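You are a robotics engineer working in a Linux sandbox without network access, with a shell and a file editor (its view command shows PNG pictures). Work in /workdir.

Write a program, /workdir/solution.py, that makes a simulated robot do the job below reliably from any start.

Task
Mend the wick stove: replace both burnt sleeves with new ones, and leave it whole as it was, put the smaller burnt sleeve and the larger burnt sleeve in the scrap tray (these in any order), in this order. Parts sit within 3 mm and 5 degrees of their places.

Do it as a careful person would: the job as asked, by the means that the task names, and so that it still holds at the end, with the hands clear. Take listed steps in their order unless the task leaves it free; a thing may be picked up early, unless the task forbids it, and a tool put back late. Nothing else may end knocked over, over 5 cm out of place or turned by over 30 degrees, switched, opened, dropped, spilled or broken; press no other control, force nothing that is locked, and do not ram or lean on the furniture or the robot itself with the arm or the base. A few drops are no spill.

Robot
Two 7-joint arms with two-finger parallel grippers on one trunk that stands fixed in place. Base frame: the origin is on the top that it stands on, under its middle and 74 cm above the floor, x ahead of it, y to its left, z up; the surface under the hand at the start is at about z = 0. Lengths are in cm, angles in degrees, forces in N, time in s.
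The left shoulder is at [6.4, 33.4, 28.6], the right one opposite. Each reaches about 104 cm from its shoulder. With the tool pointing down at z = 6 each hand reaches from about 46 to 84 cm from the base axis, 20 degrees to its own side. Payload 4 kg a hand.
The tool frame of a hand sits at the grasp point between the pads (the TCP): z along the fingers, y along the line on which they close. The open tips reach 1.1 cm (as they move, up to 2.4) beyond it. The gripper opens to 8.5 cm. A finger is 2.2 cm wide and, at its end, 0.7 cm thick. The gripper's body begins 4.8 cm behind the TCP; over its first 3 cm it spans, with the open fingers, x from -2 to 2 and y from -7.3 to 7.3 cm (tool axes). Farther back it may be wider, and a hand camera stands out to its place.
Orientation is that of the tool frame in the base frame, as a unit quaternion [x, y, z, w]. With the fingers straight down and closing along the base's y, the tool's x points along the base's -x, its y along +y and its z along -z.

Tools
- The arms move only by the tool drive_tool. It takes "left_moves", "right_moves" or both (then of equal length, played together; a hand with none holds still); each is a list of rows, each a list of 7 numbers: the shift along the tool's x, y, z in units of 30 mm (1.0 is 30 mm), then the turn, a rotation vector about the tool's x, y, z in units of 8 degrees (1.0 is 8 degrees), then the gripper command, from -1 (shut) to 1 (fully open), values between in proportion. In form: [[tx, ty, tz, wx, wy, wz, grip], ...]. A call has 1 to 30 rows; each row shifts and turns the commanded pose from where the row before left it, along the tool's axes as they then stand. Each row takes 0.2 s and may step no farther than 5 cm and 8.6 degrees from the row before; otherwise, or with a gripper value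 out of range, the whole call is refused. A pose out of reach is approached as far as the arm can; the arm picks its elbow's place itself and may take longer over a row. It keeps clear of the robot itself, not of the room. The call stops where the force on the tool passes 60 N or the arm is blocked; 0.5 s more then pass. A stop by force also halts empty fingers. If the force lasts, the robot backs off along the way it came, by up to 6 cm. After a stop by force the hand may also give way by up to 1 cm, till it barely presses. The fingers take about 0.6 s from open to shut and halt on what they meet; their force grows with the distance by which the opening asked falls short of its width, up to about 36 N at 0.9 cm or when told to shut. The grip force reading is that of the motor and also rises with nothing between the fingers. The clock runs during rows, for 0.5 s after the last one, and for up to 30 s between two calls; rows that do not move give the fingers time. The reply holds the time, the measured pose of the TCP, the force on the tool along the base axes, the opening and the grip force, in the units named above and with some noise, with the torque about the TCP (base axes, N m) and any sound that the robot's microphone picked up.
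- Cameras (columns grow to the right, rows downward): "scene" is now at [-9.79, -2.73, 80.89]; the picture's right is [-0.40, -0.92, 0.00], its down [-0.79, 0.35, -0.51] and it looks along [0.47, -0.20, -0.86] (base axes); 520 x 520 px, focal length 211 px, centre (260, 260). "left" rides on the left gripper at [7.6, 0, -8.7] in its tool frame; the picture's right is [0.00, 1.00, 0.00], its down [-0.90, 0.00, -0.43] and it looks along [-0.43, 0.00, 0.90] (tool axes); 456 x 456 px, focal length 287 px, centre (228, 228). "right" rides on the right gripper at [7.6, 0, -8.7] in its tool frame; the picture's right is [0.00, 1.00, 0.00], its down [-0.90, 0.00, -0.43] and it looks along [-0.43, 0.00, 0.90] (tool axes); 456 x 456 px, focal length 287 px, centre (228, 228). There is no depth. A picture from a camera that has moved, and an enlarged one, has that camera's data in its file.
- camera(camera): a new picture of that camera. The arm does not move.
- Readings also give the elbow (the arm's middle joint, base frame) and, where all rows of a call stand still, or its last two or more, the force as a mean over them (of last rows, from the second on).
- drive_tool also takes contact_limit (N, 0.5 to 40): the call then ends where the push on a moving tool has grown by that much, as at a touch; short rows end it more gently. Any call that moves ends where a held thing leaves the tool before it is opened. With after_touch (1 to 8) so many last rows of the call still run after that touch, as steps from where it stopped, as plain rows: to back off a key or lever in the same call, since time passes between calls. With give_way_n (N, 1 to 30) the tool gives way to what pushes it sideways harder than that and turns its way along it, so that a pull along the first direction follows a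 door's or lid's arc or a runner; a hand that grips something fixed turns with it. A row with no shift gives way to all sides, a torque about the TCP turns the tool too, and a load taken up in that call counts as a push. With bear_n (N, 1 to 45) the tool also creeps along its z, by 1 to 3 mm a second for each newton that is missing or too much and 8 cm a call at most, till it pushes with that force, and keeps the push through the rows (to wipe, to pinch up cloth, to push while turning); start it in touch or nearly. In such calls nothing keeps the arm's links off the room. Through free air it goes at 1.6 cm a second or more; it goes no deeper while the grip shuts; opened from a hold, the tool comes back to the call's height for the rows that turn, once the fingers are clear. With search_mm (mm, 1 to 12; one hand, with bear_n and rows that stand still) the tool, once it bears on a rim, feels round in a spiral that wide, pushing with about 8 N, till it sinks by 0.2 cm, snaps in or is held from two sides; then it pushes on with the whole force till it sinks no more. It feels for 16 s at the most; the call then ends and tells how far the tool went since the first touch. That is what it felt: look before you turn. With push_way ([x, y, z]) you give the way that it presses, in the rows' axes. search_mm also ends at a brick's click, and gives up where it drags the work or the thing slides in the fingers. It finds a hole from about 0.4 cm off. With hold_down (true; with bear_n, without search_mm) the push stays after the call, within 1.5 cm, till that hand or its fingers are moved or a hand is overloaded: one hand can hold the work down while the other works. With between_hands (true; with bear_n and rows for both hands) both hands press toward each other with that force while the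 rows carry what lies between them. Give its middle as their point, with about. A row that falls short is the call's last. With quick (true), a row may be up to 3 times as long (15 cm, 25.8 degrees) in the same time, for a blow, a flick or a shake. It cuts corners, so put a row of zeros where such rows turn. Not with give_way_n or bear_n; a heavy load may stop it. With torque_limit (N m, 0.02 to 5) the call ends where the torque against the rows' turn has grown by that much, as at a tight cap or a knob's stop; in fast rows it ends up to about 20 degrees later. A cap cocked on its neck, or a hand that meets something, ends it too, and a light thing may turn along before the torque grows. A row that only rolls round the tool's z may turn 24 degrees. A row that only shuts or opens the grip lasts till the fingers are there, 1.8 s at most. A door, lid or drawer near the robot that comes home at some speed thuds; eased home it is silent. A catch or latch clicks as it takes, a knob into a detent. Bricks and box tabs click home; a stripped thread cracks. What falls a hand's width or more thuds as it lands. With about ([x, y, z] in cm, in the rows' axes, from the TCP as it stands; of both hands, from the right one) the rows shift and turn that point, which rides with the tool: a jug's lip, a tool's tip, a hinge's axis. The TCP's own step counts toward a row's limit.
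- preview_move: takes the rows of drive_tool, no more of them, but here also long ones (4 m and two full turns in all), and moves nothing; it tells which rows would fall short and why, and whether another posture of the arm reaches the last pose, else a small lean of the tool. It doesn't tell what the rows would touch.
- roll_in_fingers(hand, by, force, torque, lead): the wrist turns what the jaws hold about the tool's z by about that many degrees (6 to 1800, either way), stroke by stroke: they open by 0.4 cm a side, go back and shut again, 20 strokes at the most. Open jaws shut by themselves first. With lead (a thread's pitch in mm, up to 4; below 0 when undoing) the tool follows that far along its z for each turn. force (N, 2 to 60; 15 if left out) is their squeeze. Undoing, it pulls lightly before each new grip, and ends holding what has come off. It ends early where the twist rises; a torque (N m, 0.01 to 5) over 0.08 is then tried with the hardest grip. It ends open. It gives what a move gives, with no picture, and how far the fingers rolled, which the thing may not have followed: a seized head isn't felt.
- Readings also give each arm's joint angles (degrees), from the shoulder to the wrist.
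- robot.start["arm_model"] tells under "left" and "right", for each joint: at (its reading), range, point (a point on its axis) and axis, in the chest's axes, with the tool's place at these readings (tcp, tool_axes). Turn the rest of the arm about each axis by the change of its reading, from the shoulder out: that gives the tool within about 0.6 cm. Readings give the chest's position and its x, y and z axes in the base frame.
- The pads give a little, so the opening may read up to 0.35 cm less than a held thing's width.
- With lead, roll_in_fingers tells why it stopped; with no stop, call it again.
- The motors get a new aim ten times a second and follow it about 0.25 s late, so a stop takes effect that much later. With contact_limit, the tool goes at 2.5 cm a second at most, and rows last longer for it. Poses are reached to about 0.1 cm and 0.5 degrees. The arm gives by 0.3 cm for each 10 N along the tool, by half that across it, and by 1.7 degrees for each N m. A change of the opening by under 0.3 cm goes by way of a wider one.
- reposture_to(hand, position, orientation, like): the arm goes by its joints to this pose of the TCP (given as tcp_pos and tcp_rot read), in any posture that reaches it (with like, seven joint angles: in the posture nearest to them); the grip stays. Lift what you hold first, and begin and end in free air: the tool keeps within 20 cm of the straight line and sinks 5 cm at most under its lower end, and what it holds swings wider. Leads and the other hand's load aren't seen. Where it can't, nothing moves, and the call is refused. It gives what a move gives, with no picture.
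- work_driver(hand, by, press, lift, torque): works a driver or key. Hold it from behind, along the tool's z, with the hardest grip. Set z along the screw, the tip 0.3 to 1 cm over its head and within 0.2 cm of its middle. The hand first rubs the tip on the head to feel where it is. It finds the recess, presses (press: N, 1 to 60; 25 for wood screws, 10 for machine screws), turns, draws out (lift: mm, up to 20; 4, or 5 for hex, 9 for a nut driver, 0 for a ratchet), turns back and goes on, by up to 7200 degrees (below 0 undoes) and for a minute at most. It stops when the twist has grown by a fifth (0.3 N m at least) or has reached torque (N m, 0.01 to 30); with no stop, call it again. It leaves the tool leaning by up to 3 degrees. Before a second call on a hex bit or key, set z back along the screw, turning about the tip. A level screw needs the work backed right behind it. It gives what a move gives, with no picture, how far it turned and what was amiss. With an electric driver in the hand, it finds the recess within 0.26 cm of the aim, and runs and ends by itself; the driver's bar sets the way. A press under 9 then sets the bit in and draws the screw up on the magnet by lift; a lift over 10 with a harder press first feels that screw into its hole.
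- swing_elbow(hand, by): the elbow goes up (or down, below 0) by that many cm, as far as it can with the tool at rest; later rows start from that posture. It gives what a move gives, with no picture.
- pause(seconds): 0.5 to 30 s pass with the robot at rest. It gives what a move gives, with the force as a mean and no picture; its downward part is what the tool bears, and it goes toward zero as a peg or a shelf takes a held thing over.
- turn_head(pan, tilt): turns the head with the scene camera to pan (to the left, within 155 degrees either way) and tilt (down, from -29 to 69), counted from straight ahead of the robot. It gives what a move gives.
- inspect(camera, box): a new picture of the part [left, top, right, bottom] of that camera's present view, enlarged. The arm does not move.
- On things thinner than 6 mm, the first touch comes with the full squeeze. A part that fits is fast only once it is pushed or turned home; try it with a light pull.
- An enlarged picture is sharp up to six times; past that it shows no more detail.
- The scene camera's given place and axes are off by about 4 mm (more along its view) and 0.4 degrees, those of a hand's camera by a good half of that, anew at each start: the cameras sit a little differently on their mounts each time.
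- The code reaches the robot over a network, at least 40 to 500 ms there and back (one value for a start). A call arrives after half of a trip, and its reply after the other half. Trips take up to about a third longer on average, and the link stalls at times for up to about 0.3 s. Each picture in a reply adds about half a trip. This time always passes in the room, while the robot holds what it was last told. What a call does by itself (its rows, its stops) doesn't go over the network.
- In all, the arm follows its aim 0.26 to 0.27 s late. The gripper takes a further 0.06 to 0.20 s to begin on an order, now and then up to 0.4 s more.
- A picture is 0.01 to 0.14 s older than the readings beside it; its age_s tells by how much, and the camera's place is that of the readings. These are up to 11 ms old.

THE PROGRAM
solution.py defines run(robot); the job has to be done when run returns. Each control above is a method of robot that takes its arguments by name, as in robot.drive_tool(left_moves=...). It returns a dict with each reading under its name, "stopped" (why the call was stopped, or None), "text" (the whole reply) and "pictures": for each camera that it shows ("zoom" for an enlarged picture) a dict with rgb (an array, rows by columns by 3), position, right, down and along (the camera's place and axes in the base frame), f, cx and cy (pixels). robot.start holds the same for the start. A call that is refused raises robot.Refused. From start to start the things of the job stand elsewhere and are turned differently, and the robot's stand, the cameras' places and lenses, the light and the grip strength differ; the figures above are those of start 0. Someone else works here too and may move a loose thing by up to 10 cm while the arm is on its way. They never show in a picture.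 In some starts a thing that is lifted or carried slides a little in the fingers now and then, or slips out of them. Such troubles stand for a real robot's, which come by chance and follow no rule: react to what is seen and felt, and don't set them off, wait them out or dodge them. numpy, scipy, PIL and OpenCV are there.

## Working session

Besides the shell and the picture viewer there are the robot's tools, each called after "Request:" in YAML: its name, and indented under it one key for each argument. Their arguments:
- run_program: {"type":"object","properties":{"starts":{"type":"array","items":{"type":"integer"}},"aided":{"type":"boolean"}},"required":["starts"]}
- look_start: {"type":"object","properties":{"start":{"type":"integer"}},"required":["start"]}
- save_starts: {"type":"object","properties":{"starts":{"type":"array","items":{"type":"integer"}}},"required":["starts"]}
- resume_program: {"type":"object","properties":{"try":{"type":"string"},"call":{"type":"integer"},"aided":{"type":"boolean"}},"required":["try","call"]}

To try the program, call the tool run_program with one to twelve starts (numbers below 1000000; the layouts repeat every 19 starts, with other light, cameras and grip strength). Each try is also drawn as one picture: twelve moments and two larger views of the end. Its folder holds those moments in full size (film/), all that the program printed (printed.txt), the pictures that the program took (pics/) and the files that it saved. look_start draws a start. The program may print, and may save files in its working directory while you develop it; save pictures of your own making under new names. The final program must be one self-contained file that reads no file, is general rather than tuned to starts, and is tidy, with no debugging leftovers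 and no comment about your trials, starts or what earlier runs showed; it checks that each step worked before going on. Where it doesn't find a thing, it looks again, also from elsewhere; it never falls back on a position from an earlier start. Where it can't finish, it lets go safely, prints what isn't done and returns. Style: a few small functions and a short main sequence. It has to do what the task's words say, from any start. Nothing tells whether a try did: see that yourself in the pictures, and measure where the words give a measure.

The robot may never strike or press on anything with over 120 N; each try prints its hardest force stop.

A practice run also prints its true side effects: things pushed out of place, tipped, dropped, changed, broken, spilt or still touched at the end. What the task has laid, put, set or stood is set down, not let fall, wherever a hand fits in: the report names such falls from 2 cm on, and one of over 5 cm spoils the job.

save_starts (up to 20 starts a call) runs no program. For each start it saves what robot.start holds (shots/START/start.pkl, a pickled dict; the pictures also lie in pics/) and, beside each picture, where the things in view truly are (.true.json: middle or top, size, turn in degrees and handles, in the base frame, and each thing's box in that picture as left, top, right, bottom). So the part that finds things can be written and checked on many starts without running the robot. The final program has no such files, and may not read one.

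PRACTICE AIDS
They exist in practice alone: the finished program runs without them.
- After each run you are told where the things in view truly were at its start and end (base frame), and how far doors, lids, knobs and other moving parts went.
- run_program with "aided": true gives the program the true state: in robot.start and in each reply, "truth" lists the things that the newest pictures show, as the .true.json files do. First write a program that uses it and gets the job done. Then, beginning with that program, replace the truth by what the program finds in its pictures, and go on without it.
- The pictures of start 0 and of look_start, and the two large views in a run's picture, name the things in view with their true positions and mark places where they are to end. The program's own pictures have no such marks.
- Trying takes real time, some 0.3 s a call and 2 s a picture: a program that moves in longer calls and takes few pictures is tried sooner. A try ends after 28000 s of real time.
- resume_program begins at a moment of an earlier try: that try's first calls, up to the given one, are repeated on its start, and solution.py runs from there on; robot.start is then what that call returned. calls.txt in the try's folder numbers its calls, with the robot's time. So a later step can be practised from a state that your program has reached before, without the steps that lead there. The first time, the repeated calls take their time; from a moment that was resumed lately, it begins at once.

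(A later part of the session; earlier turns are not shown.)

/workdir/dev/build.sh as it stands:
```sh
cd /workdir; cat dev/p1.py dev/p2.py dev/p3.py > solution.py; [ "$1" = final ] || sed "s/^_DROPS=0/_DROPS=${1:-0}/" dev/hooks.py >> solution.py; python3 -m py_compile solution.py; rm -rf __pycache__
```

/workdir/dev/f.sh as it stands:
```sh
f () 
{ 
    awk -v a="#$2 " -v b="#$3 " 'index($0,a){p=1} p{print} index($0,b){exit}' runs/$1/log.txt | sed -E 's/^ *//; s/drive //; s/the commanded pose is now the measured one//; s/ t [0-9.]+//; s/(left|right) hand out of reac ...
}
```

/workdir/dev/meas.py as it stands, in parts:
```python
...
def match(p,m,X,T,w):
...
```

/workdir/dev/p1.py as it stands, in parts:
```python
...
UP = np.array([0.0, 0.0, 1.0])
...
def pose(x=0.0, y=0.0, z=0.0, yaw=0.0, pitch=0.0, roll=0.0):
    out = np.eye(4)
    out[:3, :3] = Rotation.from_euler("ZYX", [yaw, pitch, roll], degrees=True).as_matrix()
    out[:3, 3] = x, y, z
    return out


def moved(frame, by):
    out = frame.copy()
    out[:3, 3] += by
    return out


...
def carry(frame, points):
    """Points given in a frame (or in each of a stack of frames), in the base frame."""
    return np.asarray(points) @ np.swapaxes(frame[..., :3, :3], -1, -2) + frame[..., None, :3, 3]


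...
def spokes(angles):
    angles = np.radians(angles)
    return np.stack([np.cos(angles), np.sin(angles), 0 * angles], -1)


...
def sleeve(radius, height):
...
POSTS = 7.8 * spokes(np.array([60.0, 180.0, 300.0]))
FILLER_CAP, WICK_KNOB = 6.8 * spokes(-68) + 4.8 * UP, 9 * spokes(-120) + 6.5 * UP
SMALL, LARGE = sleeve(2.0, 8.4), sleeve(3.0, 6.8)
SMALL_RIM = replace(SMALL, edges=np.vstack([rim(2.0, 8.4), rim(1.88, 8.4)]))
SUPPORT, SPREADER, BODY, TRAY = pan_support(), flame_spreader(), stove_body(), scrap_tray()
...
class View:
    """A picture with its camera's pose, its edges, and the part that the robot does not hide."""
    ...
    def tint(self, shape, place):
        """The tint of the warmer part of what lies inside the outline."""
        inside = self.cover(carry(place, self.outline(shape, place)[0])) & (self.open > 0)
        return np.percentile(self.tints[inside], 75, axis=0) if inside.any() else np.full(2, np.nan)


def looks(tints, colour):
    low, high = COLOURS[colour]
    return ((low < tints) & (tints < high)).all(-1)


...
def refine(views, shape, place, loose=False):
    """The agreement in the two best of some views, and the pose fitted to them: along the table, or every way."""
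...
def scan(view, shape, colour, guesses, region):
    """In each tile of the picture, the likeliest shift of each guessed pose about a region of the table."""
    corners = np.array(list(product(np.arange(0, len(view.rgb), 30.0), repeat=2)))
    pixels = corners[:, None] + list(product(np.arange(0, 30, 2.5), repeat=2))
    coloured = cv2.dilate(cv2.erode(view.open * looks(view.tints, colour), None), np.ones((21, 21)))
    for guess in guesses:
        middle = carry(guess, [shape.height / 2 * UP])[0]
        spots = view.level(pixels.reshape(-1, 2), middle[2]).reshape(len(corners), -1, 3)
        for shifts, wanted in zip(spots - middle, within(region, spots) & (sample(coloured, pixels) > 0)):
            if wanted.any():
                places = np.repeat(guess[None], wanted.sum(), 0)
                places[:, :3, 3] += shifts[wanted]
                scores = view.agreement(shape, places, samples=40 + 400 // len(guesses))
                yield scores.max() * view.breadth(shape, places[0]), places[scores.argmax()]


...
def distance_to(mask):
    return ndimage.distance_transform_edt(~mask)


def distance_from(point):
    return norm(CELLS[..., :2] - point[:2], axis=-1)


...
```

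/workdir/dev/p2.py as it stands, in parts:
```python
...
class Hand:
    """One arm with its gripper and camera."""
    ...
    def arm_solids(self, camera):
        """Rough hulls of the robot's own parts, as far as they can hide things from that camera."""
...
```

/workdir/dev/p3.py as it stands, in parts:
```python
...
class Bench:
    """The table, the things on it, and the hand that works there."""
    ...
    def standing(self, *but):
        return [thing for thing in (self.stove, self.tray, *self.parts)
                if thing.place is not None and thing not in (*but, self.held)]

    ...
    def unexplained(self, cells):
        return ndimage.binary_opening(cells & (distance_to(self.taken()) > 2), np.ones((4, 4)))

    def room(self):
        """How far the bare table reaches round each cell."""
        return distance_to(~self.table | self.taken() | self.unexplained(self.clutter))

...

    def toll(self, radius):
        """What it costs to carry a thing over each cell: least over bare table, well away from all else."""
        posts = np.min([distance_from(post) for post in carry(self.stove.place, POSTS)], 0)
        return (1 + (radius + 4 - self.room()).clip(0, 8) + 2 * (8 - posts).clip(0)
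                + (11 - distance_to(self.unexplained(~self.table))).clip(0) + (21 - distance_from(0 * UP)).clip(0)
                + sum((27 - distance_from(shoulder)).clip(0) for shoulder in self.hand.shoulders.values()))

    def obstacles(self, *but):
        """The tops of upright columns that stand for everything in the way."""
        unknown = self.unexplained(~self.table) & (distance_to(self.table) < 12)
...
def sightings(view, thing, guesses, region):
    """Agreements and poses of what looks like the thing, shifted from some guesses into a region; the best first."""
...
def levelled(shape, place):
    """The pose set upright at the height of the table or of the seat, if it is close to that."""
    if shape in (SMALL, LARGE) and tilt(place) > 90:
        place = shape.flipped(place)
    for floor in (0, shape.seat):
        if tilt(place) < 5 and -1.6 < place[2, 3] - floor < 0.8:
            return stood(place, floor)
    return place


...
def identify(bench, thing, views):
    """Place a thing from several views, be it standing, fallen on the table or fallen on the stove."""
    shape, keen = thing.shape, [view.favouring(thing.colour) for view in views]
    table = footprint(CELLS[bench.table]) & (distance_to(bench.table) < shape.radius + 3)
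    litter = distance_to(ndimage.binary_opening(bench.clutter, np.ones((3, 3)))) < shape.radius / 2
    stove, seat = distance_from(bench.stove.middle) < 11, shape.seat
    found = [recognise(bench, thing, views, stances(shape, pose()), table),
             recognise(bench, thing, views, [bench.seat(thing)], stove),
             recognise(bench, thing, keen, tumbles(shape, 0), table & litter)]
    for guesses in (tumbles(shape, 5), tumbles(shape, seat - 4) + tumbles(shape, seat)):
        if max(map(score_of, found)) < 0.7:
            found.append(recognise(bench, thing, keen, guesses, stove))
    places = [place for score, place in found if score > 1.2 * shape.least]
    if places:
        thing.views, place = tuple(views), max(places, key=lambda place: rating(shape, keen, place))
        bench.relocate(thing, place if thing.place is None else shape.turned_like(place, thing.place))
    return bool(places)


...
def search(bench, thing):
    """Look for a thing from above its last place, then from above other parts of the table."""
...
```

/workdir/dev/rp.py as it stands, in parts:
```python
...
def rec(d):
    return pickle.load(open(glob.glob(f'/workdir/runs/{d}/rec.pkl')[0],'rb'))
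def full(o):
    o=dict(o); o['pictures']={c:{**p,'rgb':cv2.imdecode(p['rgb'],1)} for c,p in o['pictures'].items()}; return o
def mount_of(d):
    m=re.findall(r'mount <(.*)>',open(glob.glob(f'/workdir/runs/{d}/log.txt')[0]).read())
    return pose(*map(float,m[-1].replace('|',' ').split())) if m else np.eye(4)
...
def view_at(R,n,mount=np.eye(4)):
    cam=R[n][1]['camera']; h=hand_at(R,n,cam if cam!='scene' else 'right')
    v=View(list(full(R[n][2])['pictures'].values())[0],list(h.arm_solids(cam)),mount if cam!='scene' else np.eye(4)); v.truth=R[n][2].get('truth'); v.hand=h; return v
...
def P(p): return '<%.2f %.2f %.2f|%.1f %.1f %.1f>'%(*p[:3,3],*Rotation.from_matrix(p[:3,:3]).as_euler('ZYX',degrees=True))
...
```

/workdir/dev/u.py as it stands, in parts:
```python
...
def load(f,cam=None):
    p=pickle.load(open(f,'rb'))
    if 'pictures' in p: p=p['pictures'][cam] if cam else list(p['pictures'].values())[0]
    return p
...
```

View /tmp/a.png

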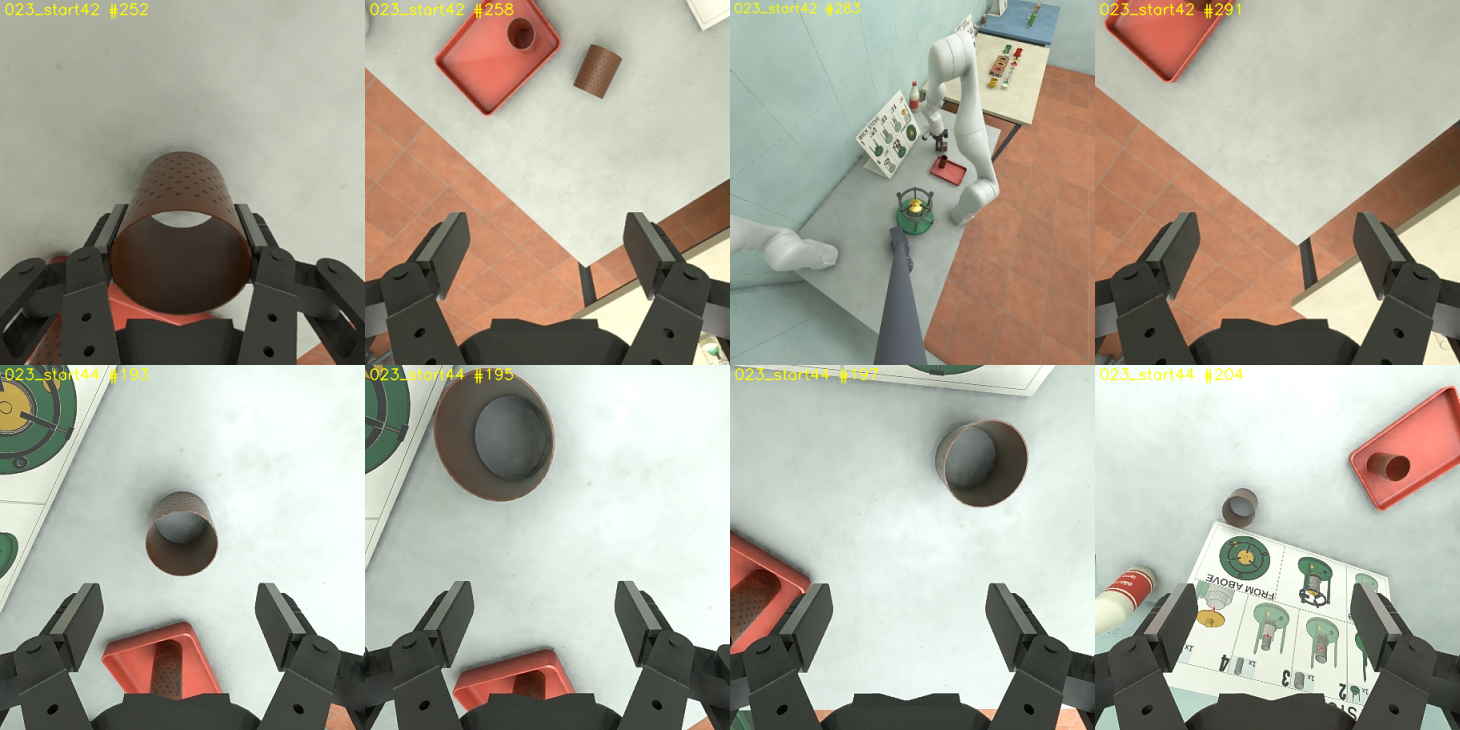

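```bash
cd /workdir; . dev/f.sh; f 023_start42 290 440 150 | grep recognise | cut -c1-62 | grep -v None | tr '\n' ' ' | sed 's/< recognise//g'; echo; grep recognise runs/023_start42/log.txt | grep -v None | tail -14 | awk '{print $3}' | tr '\n' ' '; echo; cat dev/maps.py; cat > /tmp/q.py <<'E'
import sys; sys.path.insert(0,'/workdir/dev')
from rp import *
d='023_start44'; R=rec(d); M=mount_of(d); b=Bench()
for n in (193,195,197):
    v=view_at(R,n,M); t=[t for t in v.truth if t['name']=='burnt sleeve' and min(t['size'])>5][0]; p=pose(*t['centre'][:2])
    print(n,t['centre'],refine([v],LARGE,p)[0],v.tint(LARGE,p),[(round(s,2),P(q)) for s,q in sightings(v,b.burnt_large,[pose(53,-36)],distance_from(p[:,3])<13)])
E
python3 /tmp/q.py; f 023_start44 192 197 120
```

```text
 [0.3 <36.4 -33.3 0.0|0.0 0.0 0.0>] larger burnt sl  [0.5 <33.7 -41.9 3.6|-139.5 74.5 -4.0>] larger bur  [0.5 <28.6 -36.9 1.9|-146.3 71.3 -12.5>] larger bu  [0.3 <27.3 -40.0 1.6|-42.6 48.7 3.1>] larger burnt  [0.3 <10.6 -16.4 5.7|-138.7 8.5 -5.1>] larger burn  [0.4 <11.5 -11.7 12.1|-108.6 79.8 -3.5>] larger bu  [0.3 <94.5 -32.8 0.0|0.0 0.0 0.0>] larger burnt sl  [0.2 <35.8 -34.5 4.6|-1.8 81.4 -0.2>] larger burnt  [0.5 <34.0 -45.4 2.2|107.4 86.1 -29.0>] larger bur  [0.3 <3.9 -7.3 2.0|-1.2 -2.5 -2.1>] larger burnt s  [0.3 <3.4 -7.1 1.6|-1.2 -2.5 -2.5>] larger burnt s  [0.5 <35.8 -38.5 4.0|67.0 77.4 22.8>] larger burnt  [0.5 <38.5 -35.6 0.0|0.0 0.0 0.0>] larger burnt sl  [0.4 <35.9 -33.0 2.5|-51.5 68.1 -5.0>] larger burn  [0.3 <35.9 -31.5 0.0|0.0 0.0 0.0>] larger burnt sl  [0.5 <29.0 -37.1 2.1|-136.0 74.5 6.2>] larger burn  [0.3 <9.3 -9.0 7.3|144.2 70.3 0.8>] larger burnt s  [0.4 <11.4 -11.8 11.8|-111.5 79.5 -6.2>] larger bu  [0.3 <1.2 -6.2 0.0|0.0 0.0 0.0>] larger burnt slee  [0.5 <34.1 -45.3 2.6|110.6 86.4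 -25.0>] larger bur  [0.3 <3.4 -7.3 1.6|-0.7 -2.0 -3.5>] larger burnt s  [0.3 <3.6 -7.3 1.7|-1.0 -2.2 -3.2>] larger burnt s 
[0.56 [0.37 [0.37 [0.54 [0.52 [0.47 [0.38 [0.53 [0.34 [0.47 [0.34 [0.56 [0.35 [0.35 
import sys,glob,cv2,numpy as np
fs=[f for a in sys.argv[1:] for f in sorted(glob.glob(f'/workdir/runs/{a}/map.png'))]; ims=[]
for f in fs:
    im=cv2.imread(f); cv2.putText(im,f.split('/')[-2],(5,20),0,.7,(0,255,255),2); ims.append(im)
c=min(3,len(ims)); ims+=[0*ims[0]]*(-len(ims)%c)
im=np.vstack([np.hstack(ims[i:i+c]) for i in range(0,len(ims),c)]); k=min(1,1600/im.shape[1]); cv2.imwrite('/tmp/a.png',cv2.resize(im,None,fx=k,fy=k,interpolation=cv2.INTER_AREA))
193 [53.0, -38.1, 3.4] 0.7894562005827533 [0.2166223  0.16078806] [(np.float64(0.79), '<53.05 -38.21 -0.00|0.0 0.0 0.0>')]
195 [61.2, -37.8, 3.4] 0.8730107765559497 [0.16711843 0.12624115] []
197 [61.2, -37.8, 3.4] 0.8156660566142461 [0.14539313 0.14737916] []
#192 <53.1 -38.0 14.7|-14.8 0.1 0.1> F 1 0 -1 gap 8.4 J -4 32 3 95 -2 54 -7 
< spot 0.0 <53.0 -38.2 0.0|-15.0 0.0 0.0> 0.8 err [ 0.0 -0.1   0.  ] tilt 0
> travel  <53.0 -38.2 10.3|-15.0 0.0 180.0>
#194 <53.1 -38.2 10.2|-14.8 0.1 0.1> F 0 0 0 gap 7.9 J -5 36 3 98 -2 47 -6 
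< spot inf <53.0 -38.2 0.0|-15.0 0.0 0.0> 0.0 err [-8.1 -0.4   0.  ] tilt 0
> travel  <53.0 -38.2 14.8|45.0 0.0 180.0>
#196 <53.0 -38.2 14.8|44.9 -0.3 -0.1> F 0 0 0 gap 8.5 J -16 32 -14 95 9 54 43 
```

```bash
cd /workdir; cat > dev/sc.py <<'E'
import re,glob,collections,sys,numpy as np
T=collections.defaultdict(list); F=collections.defaultdict(list)
for f in sorted(glob.glob('/workdir/runs/0*/log.txt')):
    if f[14:17]<sys.argv[1]: continue
    grp=[]
    for l in open(f):
        m=re.search(r'< recognise \[([\d.]+) <.*?>\] (.*) err \[(.*)\] tilt (\d+)',l)
        if m: grp.append((m[2],float(m[1]),np.linalg.norm(np.array(m[3].split(),float)),int(m[4])))
        elif grp and re.match(r'\s*#',l):
            for name in {g[0] for g in grp}:
                G=[g for g in grp if g[0]==name]; t=[g for g in G if g[2]<2.2]; fl=[g[1] for g in G if g[2]>4]
                if t: T[name,G[0][3]>10].append(max(g[1] for g in t))
                if fl: F[name].append(max(fl))
            grp=[]
for k in sorted(T): print('true',k,len(T[k]),sorted(T[k])[:8])
for k in sorted(F): print('false',k,len(F[k]),sorted(F[k])[-8:])
E
python3 dev/sc.py 016; python3 dev/maps.py '023_start3*' '023_start4[0356]'
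```

```text
true ('flame spreader', False) 9 [0.78, 0.82, 0.82, 0.85, 0.86, 0.87, 0.88, 0.9]
true ('flame spreader', True) 25 [0.61, 0.62, 0.62, 0.62, 0.68, 0.73, 0.73, 0.73]
true ('larger burnt sleeve', False) 2 [0.77, 0.89]
true ('larger burnt sleeve', True) 10 [0.68, 0.72, 0.73, 0.75, 0.75, 0.76, 0.81, 0.84]
true ('larger new sleeve', False) 62 [0.68, 0.68, 0.68, 0.68, 0.69, 0.69, 0.69, 0.69]
true ('larger new sleeve', True) 2 [0.74, 0.79]
true ('pan support', False) 17 [0.7, 0.71, 0.71, 0.72, 0.72, 0.73, 0.74, 0.75]
true ('pan support', True) 11 [0.6, 0.63, 0.66, 0.66, 0.72, 0.74, 0.78, 0.82]
true ('scrap tray', False) 56 [0.98, 0.98, 0.98, 0.98, 0.98, 0.98, 0.98, 0.98]
true ('smaller burnt sleeve', False) 7 [0.79, 0.8, 0.8, 0.87, 0.9, 0.9, 0.9]
true ('smaller burnt sleeve', True) 4 [0.81, 0.83, 0.83, 0.83]
true ('smaller new sleeve', False) 67 [0.6, 0.69, 0.69, 0.7, 0.7, 0.7, 0.71, 0.71]
true ('smaller new sleeve', True) 4 [0.72, 0.79, 0.81, 0.83]
false flame spreader 14 [0.44, 0.45, 0.46, 0.46, 0.49, 0.49, 0.51, 0.55]
false larger burnt sleeve 19 [0.53, 0.53, 0.53, 0.54, 0.55, 0.56, 0.56, 0.57]
false larger new sleeve 12 [0.4, 0.43, 0.45, 0.48, 0.49, 0.5, 0.52, 0.54]
false pan support 9 [0.12, 0.13, 0.19, 0.22, 0.28, 0.28, 0.32, 0.76]
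false smaller burnt sleeve 5 [0.37, 0.39, 0.4, 0.45, 0.51]
false smaller new sleeve 10 [0.41, 0.43, 0.44, 0.44, 0.45, 0.49, 0.5, 0.51]
```

View /tmp/a.png

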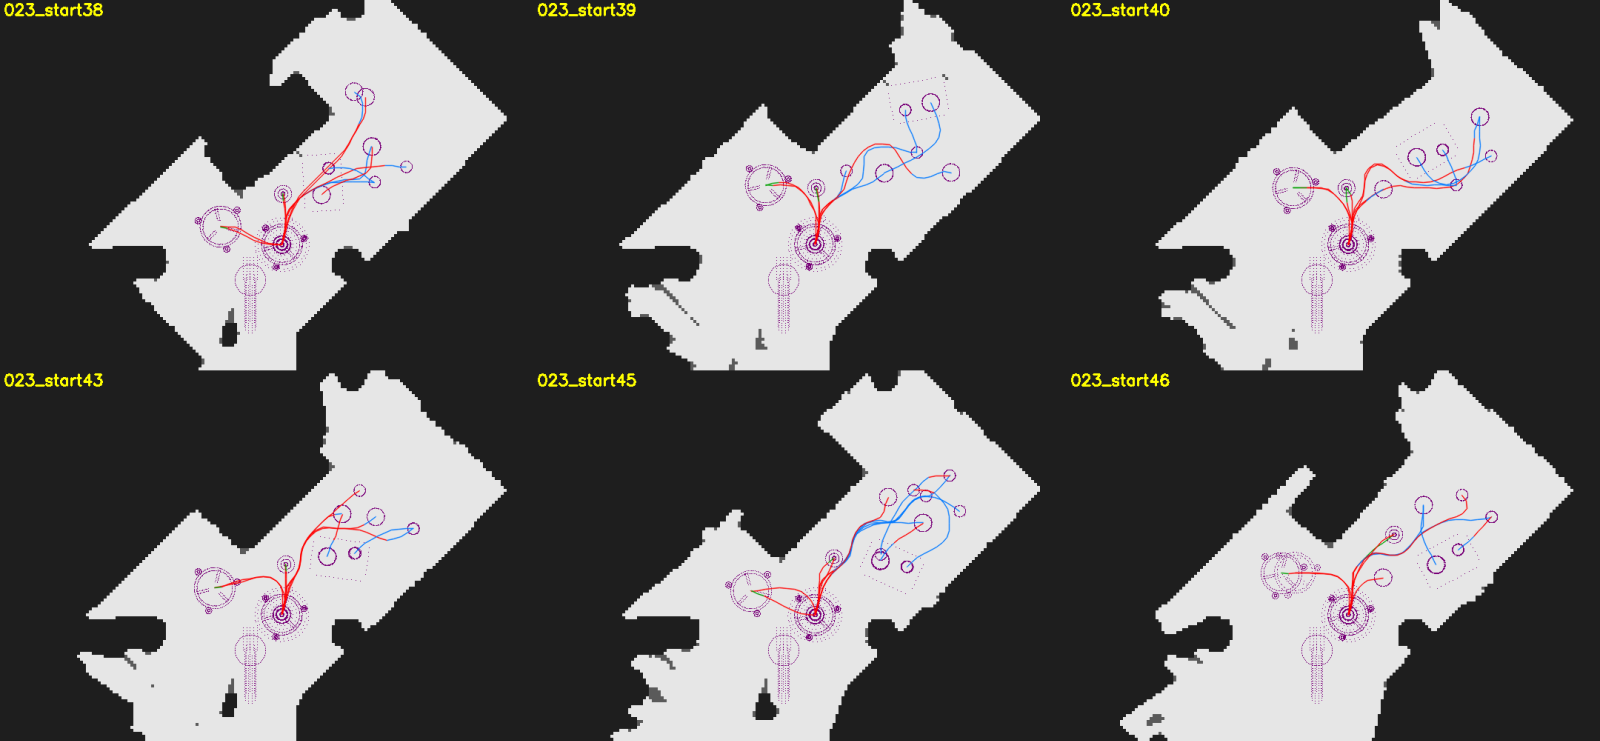

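```bash
cd /workdir; python3 - <<'E'
import sys; sys.path.insert(0,'/workdir/dev'); from ed import *
fn('p3','toll','''
    def toll(self, radius):
        """What it costs to carry a thing over each cell: least where it can go low over open table."""
        poles = [thing.middle for thing in self.standing() if thing.shape in SLEEVES and thing.parked]
        pole = np.min([distance_from(point) for point in (*poles, *carry(self.stove.place, POSTS))], 0)
        return (1 + (radius + 4 - self.room()).clip(0, 8) + 3 * (10 - pole).clip(0)
                + (11 - distance_to(self.unexplained(~self.table))).clip(0) + (21 - distance_from(0 * UP)).clip(0)
                + sum((27 - distance_from(shoulder)).clip(0) for shoulder in self.hand.shoulders.values()))
''')
s=open('/workdir/dev/p3.py').read().replace('in (SMALL, LARGE)','in SLEEVES'); open('/workdir/dev/p3.py','w').write(s)
sub('p1','SMALL, LARGE = sleeve(2.0, 8.4)','SLEEVES = SMALL, LARGE = sleeve(2.0, 8.4)')
sub('p3','score > 1.2 * shape.least]','score > 1.3 * shape.least]')
sub('p1','''    coloured = cv2.dilate(cv2.erode(view.open * looks(view.tints, colour), None), np.ones((21, 21)))
''','''    coloured = cv2.dilate(cv2.erode(view.open * looks(view.tints, colour), None), np.ones((21, 21)))
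    coloured = ndimage.binary_fill_holes(coloured).astype(np.uint8)
''')
E
python3 /tmp/q.py; sh dev/build.sh
```

```text
193 [53.0, -38.1, 3.4] 0.7894562005827533 [0.2166223  0.16078806] [(np.float64(0.79), '<53.05 -38.21 -0.00|0.0 0.0 0.0>')]
195 [61.2, -37.8, 3.4] 0.8730107765559497 [0.16711843 0.12624115] [(np.float64(0.87), '<61.21 -37.92 -0.00|0.0 0.0 0.0>')]
197 [61.2, -37.8, 3.4] 0.8156660566142461 [0.14539313 0.14737916] [(np.float64(0.82), '<61.21 -37.90 -0.00|0.0 0.0 0.0>')]
```

Request:
run_program:
  starts: [42,52,54,55,57,58,59,60,62,64,65,151]
  aided: true

```text
start 42: the program ran to its end; ended at 623 s after 247 calls; force stops 0; side effects: none; picture: runs/024_start42/film.png
truly, at the start (base frame, cm): new sleeve middle [60.0, -39.6, 3.4], turned 119.0 degrees; new sleeve middle [34.4, -19.8, 4.2], turned 39.0 degrees; flame spreader middle [12.0, -10.6, 17.6], turned -45.0 degrees; pan support middle [12.7, -9.9, 20.6], turned -45.0 degrees; burnt sleeve middle [12.0, -10.6, 11.9], turned -45.0 degrees; stove scrap top [32.6, -37.8, 0.4], turned -136.0 degrees; leaflet middle [59.0, -11.1, 13.3], turned -44.0 degrees; scrap tray middle [32.6, -37.8, 1.3], turned -136.0 degrees; wick stove body middle [11.9, -10.7, 10.4], turned -45.0 degrees
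truly, at the end (base frame, cm): new sleeve middle [12.0, -10.6, 11.9], turned 119.0 degrees; new sleeve middle [12.1, -10.7, 12.7], turned 83.0 degrees; flame spreader middle [12.0, -10.6, 17.6], turned -45.0 degrees; pan support middle [12.8, -9.9, 20.6], turned -45.0 degrees; burnt sleeve middle [37.6, -35.7, 4.6], turned -88.0 degrees; burnt sleeve middle [29.6, -40.5, 3.8], turned -34.0 degrees; stove scrap top [32.6, -37.8, 0.4], turned -136.0 degrees; scrap tray middle [32.6, -37.8, 1.3], turned -136.0 degrees; leaflet middle [59.0, -11.1, 13.3], turned -44.0 degrees
mishap #160 the arm was stopped on its way
found #169 pan support [27.  7.  1.] 0 err [-0.81 -0.63 -0.  ] tilt 0
slid #227 larger burnt sleeve <-0.10 -0.01 -0.41|-0.8 -0.0 0.2>

start 52: the program ran to its end; ended at 535 s after 208 calls; force stops 0; side effects: none; picture: runs/024_start52/film.png
truly, at the start (base frame, cm): new sleeve middle [66.1, -39.9, 3.4], turned 166.0 degrees; new sleeve middle [44.2, -44.0, 4.2], turned -28.0 degrees; flame spreader middle [12.0, -10.6, 17.6], turned -45.0 degrees; pan support middle [12.7, -9.9, 20.6], turned -45.0 degrees; burnt sleeve middle [12.0, -10.6, 11.9], turned -45.0 degrees; stove scrap top [28.9, -26.2, 0.4], turned -166.0 degrees; leaflet middle [56.0, -7.1, 13.3], turned -50.0 degrees
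truly, at the end (base frame, cm): new sleeve middle [12.0, -10.6, 11.9], turned 166.0 degrees; flame spreader middle [12.0, -10.6, 17.6], turned -45.0 degrees; pan support middle [12.7, -9.9, 20.6], turned -45.0 degrees; burnt sleeve middle [34.3, -26.9, 4.6], turned -31.0 degrees; burnt sleeve middle [24.8, -26.2, 3.8], turned -59.0 degrees; stove scrap top [28.9, -26.2, 0.4], turned -166.0 degrees; scrap tray middle [28.9, -26.2, 1.3], turned -166.0 degrees; leaflet middle [56.0, -7.1, 13.3], turned -50.0 degrees; wick stove body middle [11.9, -10.7, 10.4], turned -45.0 degrees

start 54: the program ran to its end; ended at 511 s after 241 calls; force stops 0; side effects: none; picture: runs/024_start54/film.png
truly, at the start (base frame, cm): new sleeve middle [53.4, -34.0, 3.4], turned 115.0 degrees; new sleeve middle [36.1, -56.4, 4.2], turned -159.0 degrees; flame spreader middle [12.0, -10.6, 17.6], turned -45.0 degrees; pan support middle [12.7, -9.9, 20.6], turned -45.0 degrees; burnt sleeve middle [12.0, -10.6, 11.9], turned -45.0 degrees; stove scrap top [30.3, -32.5, 0.4], turned -16.0 degrees; leaflet middle [61.2, -12.4, 13.3], turned -47.0 degrees
truly, at the end (base frame, cm): new sleeve middle [12.1, -10.6, 11.9], turned 114.0 degrees; new sleeve middle [12.1, -10.6, 12.7], turned -172.0 degrees; flame spreader middle [12.1, -10.6, 17.6], turned -45.0 degrees; pan support middle [12.7, -9.8, 20.6], turned -45.0 degrees; burnt sleeve middle [35.5, -31.7, 4.6], turned -47.0 degrees; burnt sleeve middle [27.0, -30.6, 3.8], turned -6.0 degrees; stove scrap top [30.3, -32.5, 0.4], turned -16.0 degrees; scrap tray middle [30.3, -32.5, 1.3], turned -16.0 degrees; leaflet middle [61.2, -12.4, 13.3], turned -47.0 degrees

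start 55: the program ran to its end; ended at 574 s after 240 calls; force stops 0; side effects: none; picture: runs/024_start55/film.png
truly, at the start (base frame, cm): new sleeve middle [33.0, -47.4, 3.4], turned -123.0 degrees; new sleeve middle [56.0, -55.6, 4.2], turned 153.0 degrees; flame spreader middle [12.0, -10.6, 17.6], turned -45.0 degrees; pan support middle [12.7, -9.9, 20.6], turned -45.0 degrees; burnt sleeve middle [12.0, -10.6, 11.9], turned -45.0 degrees; stove scrap top [34.7, -21.1, 0.4], turned 100.0 degrees
truly, at the end (base frame, cm): new sleeve middle [12.0, -10.6, 11.9], turned -120.0 degrees; new sleeve middle [12.0, -10.6, 12.7], turned 155.0 degrees; flame spreader middle [12.0, -10.5, 17.6], turned -44.0 degrees; pan support middle [12.8, -9.9, 20.6], turned -45.0 degrees; burnt sleeve middle [37.1, -26.0, 4.6], turned -51.0 degrees; burnt sleeve middle [34.1, -17.4, 3.8], turned -52.0 degrees; stove scrap top [34.7, -21.1, 0.4], turned 100.0 degrees; scrap tray middle [34.7, -21.1, 1.3], turned 100.0 degrees; leaflet middle [64.0, -14.9, 13.3], turned -47.0 degrees; wick stove body middle [11.9, -10.7, 10.4], turned -45.0 degrees

start 57: the program ran to its end; ended at 521 s after 209 calls; force stops 0; side effects: none; picture: runs/024_start57/film.png
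truly, at the start (base frame, cm): new sleeve middle [63.6, -35.0, 3.4], turned 158.0 degrees; new sleeve middle [38.3, -52.7, 4.2], turned 116.0 degrees; flame spreader middle [12.0, -10.6, 17.6], turned -45.0 degrees; pan support middle [12.7, -9.9, 20.6], turned -45.0 degrees; burnt sleeve middle [12.0, -10.6, 11.9], turned -45.0 degrees; stove scrap top [32.9, -24.7, 0.4], turned -177.0 degrees; leaflet middle [49.2, -6.3, 13.3], turned -48.0 degrees; scrap tray middle [32.9, -24.7, 1.3], turned -177.0 degrees
truly, at the end (base frame, cm): new sleeve middle [12.0, -10.6, 11.9], turned 159.0 degrees; new sleeve middle [12.0, -10.7, 12.7], turned 114.0 degrees; flame spreader middle [12.0, -10.6, 17.6], turned -46.0 degrees; pan support middle [12.7, -9.8, 20.6], turned -45.0 degrees; burnt sleeve middle [37.8, -26.3, 4.6], turned -46.0 degrees; burnt sleeve middle [28.6, -25.0, 3.8], turned 3.0 degrees; stove scrap top [32.9, -24.7, 0.4], turned -177.0 degrees; leaflet middle [49.2, -6.3, 13.3], turned -48.0 degrees; scrap tray middle [32.9, -24.7, 1.3], turned -177.0 degrees; wick stove body middle [11.9, -10.7, 10.4], turned -45.0 degrees

start 58: the program ran to its end; ended at 551 s after 253 calls; force stops 0; side effects: none; picture: runs/024_start58/film.png
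truly, at the start (base frame, cm): new sleeve middle [36.3, -56.5, 3.4], turned 1.0 degrees; new sleeve middle [36.8, -21.2, 4.2], turned 97.0 degrees; flame spreader middle [12.0, -10.6, 17.6], turned -45.0 degrees; pan support middle [12.7, -9.9, 20.6], turned -45.0 degrees; burnt sleeve middle [12.0, -10.6, 11.9], turned -45.0 degrees; stove scrap top [60.4, -45.5, 0.4], turned 100.0 degrees
truly, at the end (base frame, cm): new sleeve middle [12.0, -10.6, 11.9], turned -1.0 degrees; new sleeve middle [12.1, -10.6, 12.7], turned 96.0 degrees; flame spreader middle [12.1, -10.6, 17.6], turned -44.0 degrees; pan support middle [12.7, -9.9, 20.6], turned -45.0 degrees; burnt sleeve middle [57.4, -40.7, 4.6], turned -49.0 degrees; burnt sleeve middle [60.0, -49.8, 3.8], turned -64.0 degrees; stove scrap top [60.4, -45.5, 0.4], turned 100.0 degrees; scrap tray middle [60.4, -45.5, 1.3], turned 100.0 degrees; leaflet middle [64.1, -16.6, 13.3], turned -43.0 degrees
slid #124 larger new sleeve <-0.09 -0.02 -0.66|-1.4 -0.0 0.0>
mishap #139 the larger new sleeve does not come to rest where it should
slid #143 larger new sleeve <-0.00 -0.01 -0.39|-0.1 0.1 -0.1>
mishap #159 the fingers missed the flame spreader
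moved #163 flame spreader 7.2

start 59: the program ran to its end; ended at 498 s after 237 calls; force stops 0; side effects: none; picture: runs/024_start59/film.png
truly, at the start (base frame, cm): new sleeve middle [30.7, -22.4, 3.4], turned -48.0 degrees; new sleeve middle [41.9, -58.8, 4.2], turned 105.0 degrees; flame spreader middle [12.0, -10.6, 17.6], turned -45.0 degrees; pan support middle [12.7, -9.9, 20.6], turned -45.0 degrees; burnt sleeve middle [12.0, -10.6, 11.9], turned -45.0 degrees; stove scrap top [43.5, -37.1, 0.4], turned -59.0 degrees; leaflet middle [63.3, -16.6, 13.3], turned -52.0 degrees; scrap tray middle [43.5, -37.1, 1.3], turned -59.0 degrees
truly, at the end (base frame, cm): new sleeve middle [12.0, -10.6, 11.9], turned -32.0 degrees; new sleeve middle [12.0, -10.6, 12.7], turned 105.0 degrees; flame spreader middle [11.9, -10.6, 17.6], turned -46.0 degrees; pan support middle [12.8, -10.0, 20.6], turned -45.0 degrees; burnt sleeve middle [42.4, -31.8, 4.6], turned -43.0 degrees; burnt sleeve middle [45.4, -40.5, 3.8], turned -44.0 degrees; stove scrap top [43.5, -37.1, 0.4], turned -59.0 degrees; scrap tray middle [43.5, -37.1, 1.3], turned -59.0 degrees; leaflet middle [63.3, -16.6, 13.3], turned -52.0 degrees

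start 60: the program ran to its end; ended at 529 s after 221 calls; force stops 0; side effects: none; picture: runs/024_start60/film.png
truly, at the start (base frame, cm): new sleeve middle [27.1, -21.6, 3.4], turned 91.0 degrees; new sleeve middle [40.1, -56.6, 4.2], turned 51.0 degrees; flame spreader middle [12.0, -10.6, 17.6], turned -45.0 degrees; pan support middle [12.7, -9.9, 20.6], turned -45.0 degrees; burnt sleeve middle [12.0, -10.6, 11.9], turned -45.0 degrees; stove scrap top [36.2, -35.6, 0.4], turned -150.0 degrees
truly, at the end (base frame, cm): new sleeve middle [12.0, -10.5, 11.9], turned 136.0 degrees; flame spreader middle [12.1, -10.5, 17.6], turned -46.0 degrees; pan support middle [12.7, -9.9, 20.6], turned -45.0 degrees; burnt sleeve middle [39.7, -31.1, 4.6], turned -46.0 degrees; burnt sleeve middle [32.7, -37.5, 3.8], turned -133.0 degrees; stove scrap top [36.2, -35.6, 0.4], turned -150.0 degrees; scrap tray middle [36.2, -35.6, 1.3], turned -150.0 degrees; leaflet middle [62.6, -18.5, 13.3], turned -54.0 degrees

start 62: the program ran to its end; ended at 641 s after 268 calls; force stops 0; side effects: none; picture: runs/024_start62/film.png
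truly, at the start (base frame, cm): new sleeve middle [45.0, -42.3, 3.4], turned -31.0 degrees; new sleeve middle [53.9, -36.9, 4.2], turned -123.0 degrees; flame spreader middle [12.0, -10.6, 17.6], turned -45.0 degrees; pan support middle [12.7, -9.9, 20.6], turned -45.0 degrees; burnt sleeve middle [12.0, -10.6, 11.9], turned -45.0 degrees; stove scrap top [31.0, -30.1, 0.4], turned 84.0 degrees; leaflet middle [53.7, -6.6, 13.3], turned -45.0 degrees
truly, at the end (base frame, cm): new sleeve middle [12.1, -10.6, 11.9], turned -15.0 degrees; new sleeve middle [12.0, -10.6, 12.7], turned -119.0 degrees; flame spreader middle [12.0, -10.5, 17.6], turned -43.0 degrees; pan support middle [12.8, -10.0, 20.6], turned -45.0 degrees; burnt sleeve middle [32.3, -35.3, 4.6], turned -37.0 degrees; burnt sleeve middle [31.3, -26.0, 3.8], turned 38.0 degrees; stove scrap top [31.0, -30.1, 0.4], turned 84.0 degrees; scrap tray middle [31.0, -30.1, 1.3], turned 84.0 degrees; leaflet middle [53.7, -6.6, 13.3], turned -45.0 degrees
slid #143 flame spreader <0.05 -0.01 -0.52|-0.4 -0.2 0.3>
mishap #161 the arm was stopped on its way
found #171 pan support [21. 12.  1.] 0 err [-0.66 -0.69  0.  ] tilt 0
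mishap #188 the arm was stopped on its way
found #197 pan support [21. 13.  1.] 0 err [-0.68 -0.65  0.  ] tilt 0

start 64: the program ran to its end; ended at 481 s after 217 calls; force stops 0; side effects: none; picture: runs/024_start64/film.png
truly, at the start (base frame, cm): new sleeve middle [51.8, -35.3, 3.4], turned 69.0 degrees; new sleeve middle [47.0, -59.5, 4.2], turned 37.0 degrees; flame spreader middle [12.0, -10.6, 17.6], turned -45.0 degrees; pan support middle [12.7, -9.9, 20.6], turned -45.0 degrees; burnt sleeve middle [12.0, -10.6, 11.9], turned -45.0 degrees; stove scrap top [28.6, -36.5, 0.4], turned -114.0 degrees; leaflet middle [51.3, -6.4, 13.3], turned -45.0 degrees; scrap tray middle [28.6, -36.5, 1.3], turned -114.0 degrees
truly, at the end (base frame, cm): new sleeve middle [12.0, -10.6, 11.9], turned 69.0 degrees; new sleeve middle [12.1, -10.6, 12.7], turned 66.0 degrees; flame spreader middle [12.0, -10.5, 17.6], turned -45.0 degrees; pan support middle [12.7, -9.9, 20.6], turned -45.0 degrees; burnt sleeve middle [32.8, -32.6, 4.6], turned -67.0 degrees; burnt sleeve middle [27.8, -40.5, 3.8], turned -98.0 degrees; stove scrap top [28.6, -36.5, 0.4], turned -114.0 degrees; scrap tray middle [28.6, -36.5, 1.3], turned -114.0 degrees; leaflet middle [51.3, -6.4, 13.3], turned -45.0 degrees; wick stove body middle [11.9, -10.8, 10.4], turned -45.0 degrees

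start 65: the program ran to its end; ended at 513 s after 217 calls; force stops 0; side effects: none; picture: runs/024_start65/film.png
truly, at the start (base frame, cm): new sleeve middle [24.5, -22.3, 3.4], turned -50.0 degrees; new sleeve middle [52.5, -49.0, 4.2], turned -144.0 degrees; flame spreader middle [12.0, -10.6, 17.6], turned -45.0 degrees; pan support middle [12.7, -9.9, 20.6], turned -45.0 degrees; burnt sleeve middle [12.0, -10.6, 11.9], turned -45.0 degrees; stove scrap top [30.0, -44.4, 0.4], turned -62.0 degrees; leaflet middle [56.7, -11.1, 13.3], turned -40.0 degrees; scrap tray middle [30.0, -44.4, 1.3], turned -62.0 degrees
truly, at the end (base frame, cm): new sleeve middle [12.1, -10.5, 11.9], turned 25.0 degrees; new sleeve middle [12.0, -10.6, 12.7], turned -145.0 degrees; flame spreader middle [12.0, -10.6, 17.6], turned -45.0 degrees; pan support middle [12.7, -9.9, 20.6], turned -45.0 degrees; burnt sleeve middle [34.0, -47.7, 4.6], turned -45.0 degrees; burnt sleeve middle [29.0, -40.2, 3.8], turned -48.0 degrees; stove scrap top [30.0, -44.4, 0.4], turned -62.0 degrees; scrap tray middle [30.0, -44.4, 1.3], turned -62.0 degrees

start 151: the program ran to its end; ended at 509 s after 242 calls; force stops 0; side effects: none; picture: runs/024_start151/film.png
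truly, at the start (base frame, cm): new sleeve middle [10.0, 2.3, 3.4], turned -135.0 degrees; new sleeve middle [17.1, -3.8, 4.2], turned -17.0 degrees; flame spreader middle [38.9, 37.5, 17.6], turned -135.0 degrees; pan support middle [39.6, 36.8, 20.6], turned -135.0 degrees; burnt sleeve middle [38.9, 37.5, 12.7], turned -135.0 degrees; burnt sleeve middle [38.9, 37.5, 11.9], turned -135.0 degrees; stove scrap top [24.3, 16.1, 0.4], turned -159.0 degrees; leaflet middle [41.0, -2.7, 13.3], turned -138.0 degrees; wick stove body middle [38.7, 37.6, 10.4], turned -135.0 degrees; scrap tray middle [24.3, 16.1, 1.3], turned -159.0 degrees
truly, at the end (base frame, cm): new sleeve middle [39.0, 37.4, 11.9], turned 89.0 degrees; flame spreader middle [38.9, 37.5, 17.6], turned -136.0 degrees; pan support middle [39.7, 36.7, 20.6], turned -135.0 degrees; burnt sleeve middle [28.4, 20.0, 4.6], turned -131.0 degrees; burnt sleeve middle [20.8, 13.7, 3.8], turned -115.0 degrees; stove scrap top [24.3, 16.1, 0.4], turned -159.0 degrees; scrap tray middle [24.3, 16.1, 1.3], turned -159.0 degrees; leaflet middle [41.0, -2.7, 13.3], turned -138.0 degrees; wick stove body middle [38.8, 37.6, 10.4], turned -135.0 degrees
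slid #57 flame spreader <-0.11 0.08 -0.43|0.1 -2.2 -1.4>
```

```bash
cd /workdir; cp dev/p1.py dev/p2.py dev/p3.py dev/old/; . dev/f.sh; f 024_start58 122 160 140 | cut -c1-110 | sed 's/ J .* 3.5/ 3.5/; s/ J .* 7 T/ 7 T/; s/ J [-0-9 ]*$//'; grep -h '!!' runs/02[034]*/log.txt runs/019*/log.txt | sed 's/^[^!]*!! //; s/[0-9.]\+/N/g' | cut -c1-130 | sort | uniq -c | sort -rn | head -12; grep -h '^cpu' runs/024*/log.txt | cut -c1-7 | tr '\n' ' '
```

```text
#122 <19.7 -12.6 24.5|-14.8 0.0 0.0> F 0 0 -1 gap 5.9
#123 <11.9 -10.6 26.7|-14.9 -0.2 0.0> F 0 0 0 gap 5.9
< check_hold True larger new sleeve <-0.0 -0.0 -5.4|-1.4 0.2 -0.1> 0.8 err [ 0.0 -0.0  0.08] tilt 0
#125 <12.1 -10.6 27.4|-13.6 -0.2 -0.1> F -1 0 -1 gap 5.9
< check_hold True larger new sleeve <-0.1 -0.0 -5.4|-2.2 0.2 0.0> 0.8 err [ 0.0 -0.0  0.08] tilt 0
> lower  <12.0 -10.6 8.5|-14.8 0.0 0.0> 0.30
#127 <12.1 -10.6 15.5|-12.5 -0.2 -0.1> F 0 -1 -1 gap 5.9 3.5
#128 <12.1 -10.6 14.4|-12.6 -0.2 -0.1> F -1 0 0 gap 5.9 3.5 TOUCH
#129 <12.1 -10.6 14.4|-12.6 -0.2 -0.1> F 0 0 1 gap 5.9 7 TOUCH
#130 <12.2 -10.5 15.6|-12.1 -0.2 -0.1> F 0 1 -1 gap 5.9 3.5
#131 <12.1 -10.5 14.4|-12.0 -0.2 -0.1> F -1 1 0 gap 5.9 3.5 TOUCH
#132 <12.1 -10.6 14.4|-12.6 -0.2 -0.1> F -1 -1 0 gap 5.9 7 TOUCH
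#133 <12.0 -10.5 15.5|-12.5 -0.2 -0.1> F -1 0 -1 gap 5.9 3.5
#134 <12.0 -10.5 14.3|-12.5 -0.2 -0.1> F 0 -1 2 gap 5.9 3.5 TOUCH
#135 <12.1 -10.5 14.3|-12.5 -0.2 0.0> F 0 0 1 gap 5.9 7 TOUCH
#136 <12.0 -10.8 15.6|-12.6 -0.2 -0.1> F -1 -1 -1 gap 5.9 3.5
#137 <12.0 -10.7 15.6|-12.6 0.3 0.2> F 0 0 0 gap 5.9
#138 <12.1 -10.7 14.4|-12.5 0.3 0.2> F 1 1 1 gap 5.9 3.5 TOUCH
#139 <12.1 -10.7 14.4|-12.5 -0.2 0.0> F 0 0 1 gap 5.9 7 TOUCH
MISHAP the larger new sleeve does not come to rest where it should
> draw_back 
#140 <12.1 -10.7 14.4|-12.5 -0.2 0.0> F 0 -1 0 gap 5.9
#141 <12.0 -10.7 16.4|-12.6 -0.2 0.0> F 0 0 -1 gap 5.9
> fit_in  larger new sleeve
> travel  <12.1 -10.6 27.3|-12.6 -0.2 180.0>
#142 <12.2 -10.6 27.3|-12.6 -0.2 0.0> F 0 0 0 gap 5.9
< check_hold True larger new sleeve <-0.1 -0.0 -5.8|-2.3 0.3 -0.1> 0.8 err [ 0.0 -0.0  0.02] tilt 0
#144 <12.1 -10.5 27.8|-12.5 -0.2 0.0> F -1 0 -1 gap 5.9
> lower  <12.0 -10.6 8.5|-14.7 0.0 0.0> 0.30
#145 <12.1 -10.5 16.0|-12.5 -0.1 -0.1> F 0 0 0 gap 5.9 3.5
#146 <12.1 -10.5 14.3|-12.5 -0.2 0.0> F 0 -1 0 gap 5.9 3.5 TOUCH
#147 <12.1 -10.5 14.3|-12.6 -0.2 0.0> F 0 0 0 gap 8.0
#148 <11.9 -10.6 24.4|-12.6 -0.2 0.0> F 0 -1 0 gap 8.0
< spot 0.0 <12.0 -10.6 0.0|105.2 0.0 0.0> 0.5 
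< spot 0.0 <12.0 -10.5 8.5|-14.8 0.0 0.0> 0.6 err [-0.    0.0  0.  ] tilt 0
< spot 0.0 <12.0 -10.6 8.5|-14.8 0.0 0.0> 0.6 err [-0.0 -0.0  0.  ] tilt 0
> pick  flame spreader
> travel  <31.0 -10.9 14.0|-15.0 0.0 180.0>
#150 <31.2 -10.9 13.9|-14.7 0.2 -0.0> F 0 0 0 gap 8.5
< spot 0.0 <31.0 -10.9 0.0|-15.0 0.0 0.0> 0.8 err [-0.0 -0.0 -0.05] tilt 0
> travel  <31.0 -10.9 9.5|-15.0 0.0 180.0>
#152 <30.8 -11.0 9.5|-14.7 0.2 -0.0> F 0 0 1 gap 3.3
< spot 0.0 <31.0 -10.9 0.0|-15.0 0.0 0.0> 0.8 err [-0.0 -0.0 -0.05] tilt 0
#154 <30.9 -10.8 9.5|-15.2 0.2 -0.0> F 1 0 0 gap 3.3
#155 <31.0 -10.8 9.4|-15.2 -0.3 -0.2> F 0 0 -1 gap 3.3
#156 <31.1 -10.9 3.9|-15.2 -0.3 -0.2> F 0 0 1 gap 3.3 3.5
#157 <31.1 -10.9 4.0|-14.6 -0.1 0.5> F 1 0 0 gap 3.3
#158 <31.1 -10.8 3.9|-15.1 0.2 -0.0> F 0 0 0 gap 3.3
#159 <31.0 -10.9 3.9|-15.1 0.2 -0.0> F 0 0 -1 gap 0.0
MISHAP the fingers missed the flame spreader
> draw_back 
#160 <31.0 -10.9 3.9|-15.1 0.2 -0.0> F 0 0 0 gap 1.9
    106 right hand out of reach, approached as far as the arm can: row N
     25 left hand out of reach, approached as far as the arm can: row N
     12 stopped in row N (right hand): the held thing left the tool; the commanded pose is now the measured one
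      3 heard: thud !! stopped in row N (right hand): the held thing left the tool; the commanded pose is now the measured one
      1 heard: thud, thud, thud
      1 heard: thud
cpu 138 cpu 167 cpu 76. cpu 75. cpu 79. cpu 79. cpu 82. cpu 80. cpu 76. cpu 177 cpu 73. cpu 73. 
```

```bash
cd /workdir; ls shots | sort -n | tr '\n' ' '
```

```text
0 1 2 3 4 5 6 7 8 9 10 11 12 13 14 15 16 17 18 
```

Request:
save_starts:
  starts: [200,201,202,203,204,205,206,207,208,209,210,211,212,213,214,215,216,217,218,227]

```text
shots/200: start.pkl, pics/000_scene.true.json, pics/000_right.true.json, pics/000_left.true.json
shots/201: start.pkl, pics/000_scene.true.json, pics/000_right.true.json, pics/000_left.true.json
shots/202: start.pkl, pics/000_scene.true.json, pics/000_right.true.json, pics/000_left.true.json
shots/203: start.pkl, pics/000_scene.true.json, pics/000_right.true.json, pics/000_left.true.json
shots/204: start.pkl, pics/000_scene.true.json, pics/000_right.true.json, pics/000_left.true.json
shots/205: start.pkl, pics/000_scene.true.json, pics/000_right.true.json, pics/000_left.true.json
shots/206: start.pkl, pics/000_scene.true.json, pics/000_right.true.json, pics/000_left.true.json
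shots/207: start.pkl, pics/000_scene.true.json, pics/000_right.true.json, pics/000_left.true.json
shots/208: start.pkl, pics/000_scene.true.json, pics/000_right.true.json, pics/000_left.true.json
shots/209: start.pkl, pics/000_scene.true.json, pics/000_right.true.json, pics/000_left.true.json
shots/210: start.pkl, pics/000_scene.true.json, pics/000_right.true.json, pics/000_left.true.json
shots/211: start.pkl, pics/000_scene.true.json, pics/000_right.true.json, pics/000_left.true.json
shots/212: start.pkl, pics/000_scene.true.json, pics/000_right.true.json, pics/000_left.true.json
shots/213: start.pkl, pics/000_scene.true.json, pics/000_right.true.json, pics/000_left.true.json
shots/214: start.pkl, pics/000_scene.true.json, pics/000_right.true.json, pics/000_left.true.json
shots/215: start.pkl, pics/000_scene.true.json, pics/000_right.true.json, pics/000_left.true.json
shots/216: start.pkl, pics/000_scene.true.json, pics/000_right.true.json, pics/000_left.true.json
shots/217: start.pkl, pics/000_scene.true.json, pics/000_right.true.json, pics/000_left.true.json
shots/218: start.pkl, pics/000_scene.true.json, pics/000_right.true.json, pics/000_left.true.json
shots/227: start.pkl, pics/000_scene.true.json, pics/000_right.true.json, pics/000_left.true.json
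```

```bash
cd /workdir; cat > dev/ts.py <<'E'
import sys; sys.path.insert(0,'/workdir/dev')
from rp import *
S={os.path.basename(os.path.dirname(f)):f for f in glob.glob('/workdir/shots/*/start.pkl')}
for f in sorted(glob.glob('/workdir/runs/*/rec.pkl')): S.setdefault(f.split('start')[-1].split('/')[0],f)
out=[]
for k,f in S.items():
    st=pickle.load(open(f,'rb')); st=full(st[0][2]) if isinstance(st,list) else st
    class R0: start=st
    h=Hand(R0,'left'); v=View(st['pictures']['scene'],list(h.arm_solids('scene'))); b=Bench()
    true=np.array([38.9,37.5] if int(k)%19==18 else [12,-10.6])
    hits=[(round(s,2),round(norm(r[:2,3]-true),1),v.tint(SPREADER,moved(r,(SPREADER.seat-SUPPORT.seat)*UP)).round(2).tolist()) for s,r in sightings(v,b.support,[pose(z=SUPPORT.seat)],distance_from(25*spokes(0))<65)]
    out.append((k,hits))
print(len(out),'first wrong:',[(k,h) for k,h in out if not h or h[0][1]>2.5 or not looks(np.array(h[0][2]),'warm')])
print('lowest',sorted((float(h[0][0]),k) for k,h in out if h)[:8])
print('tint min',np.sort([h[0][2] for k,h in out if h],0)[:5].T,'max',np.max([h[0][2] for k,h in out if h],0))
print('false',sorted((float(x[0]),k) for k,h in out for x in h if x[1]>2.5)[-6:])
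E
python3 dev/ts.py
```

```text
88 first wrong: []
lowest [(0.42, '207'), (0.43, '10'), (0.43, '36'), (0.43, '6'), (0.44, '0'), (0.44, '19'), (0.44, '201'), (0.44, '30')]
tint min [[0.17       0.18000001 0.18000001 0.18000001 0.19      ]
 [0.61000001 0.63       0.63       0.63999999 0.63999999]] max [0.28       1.03999996]
false []
```

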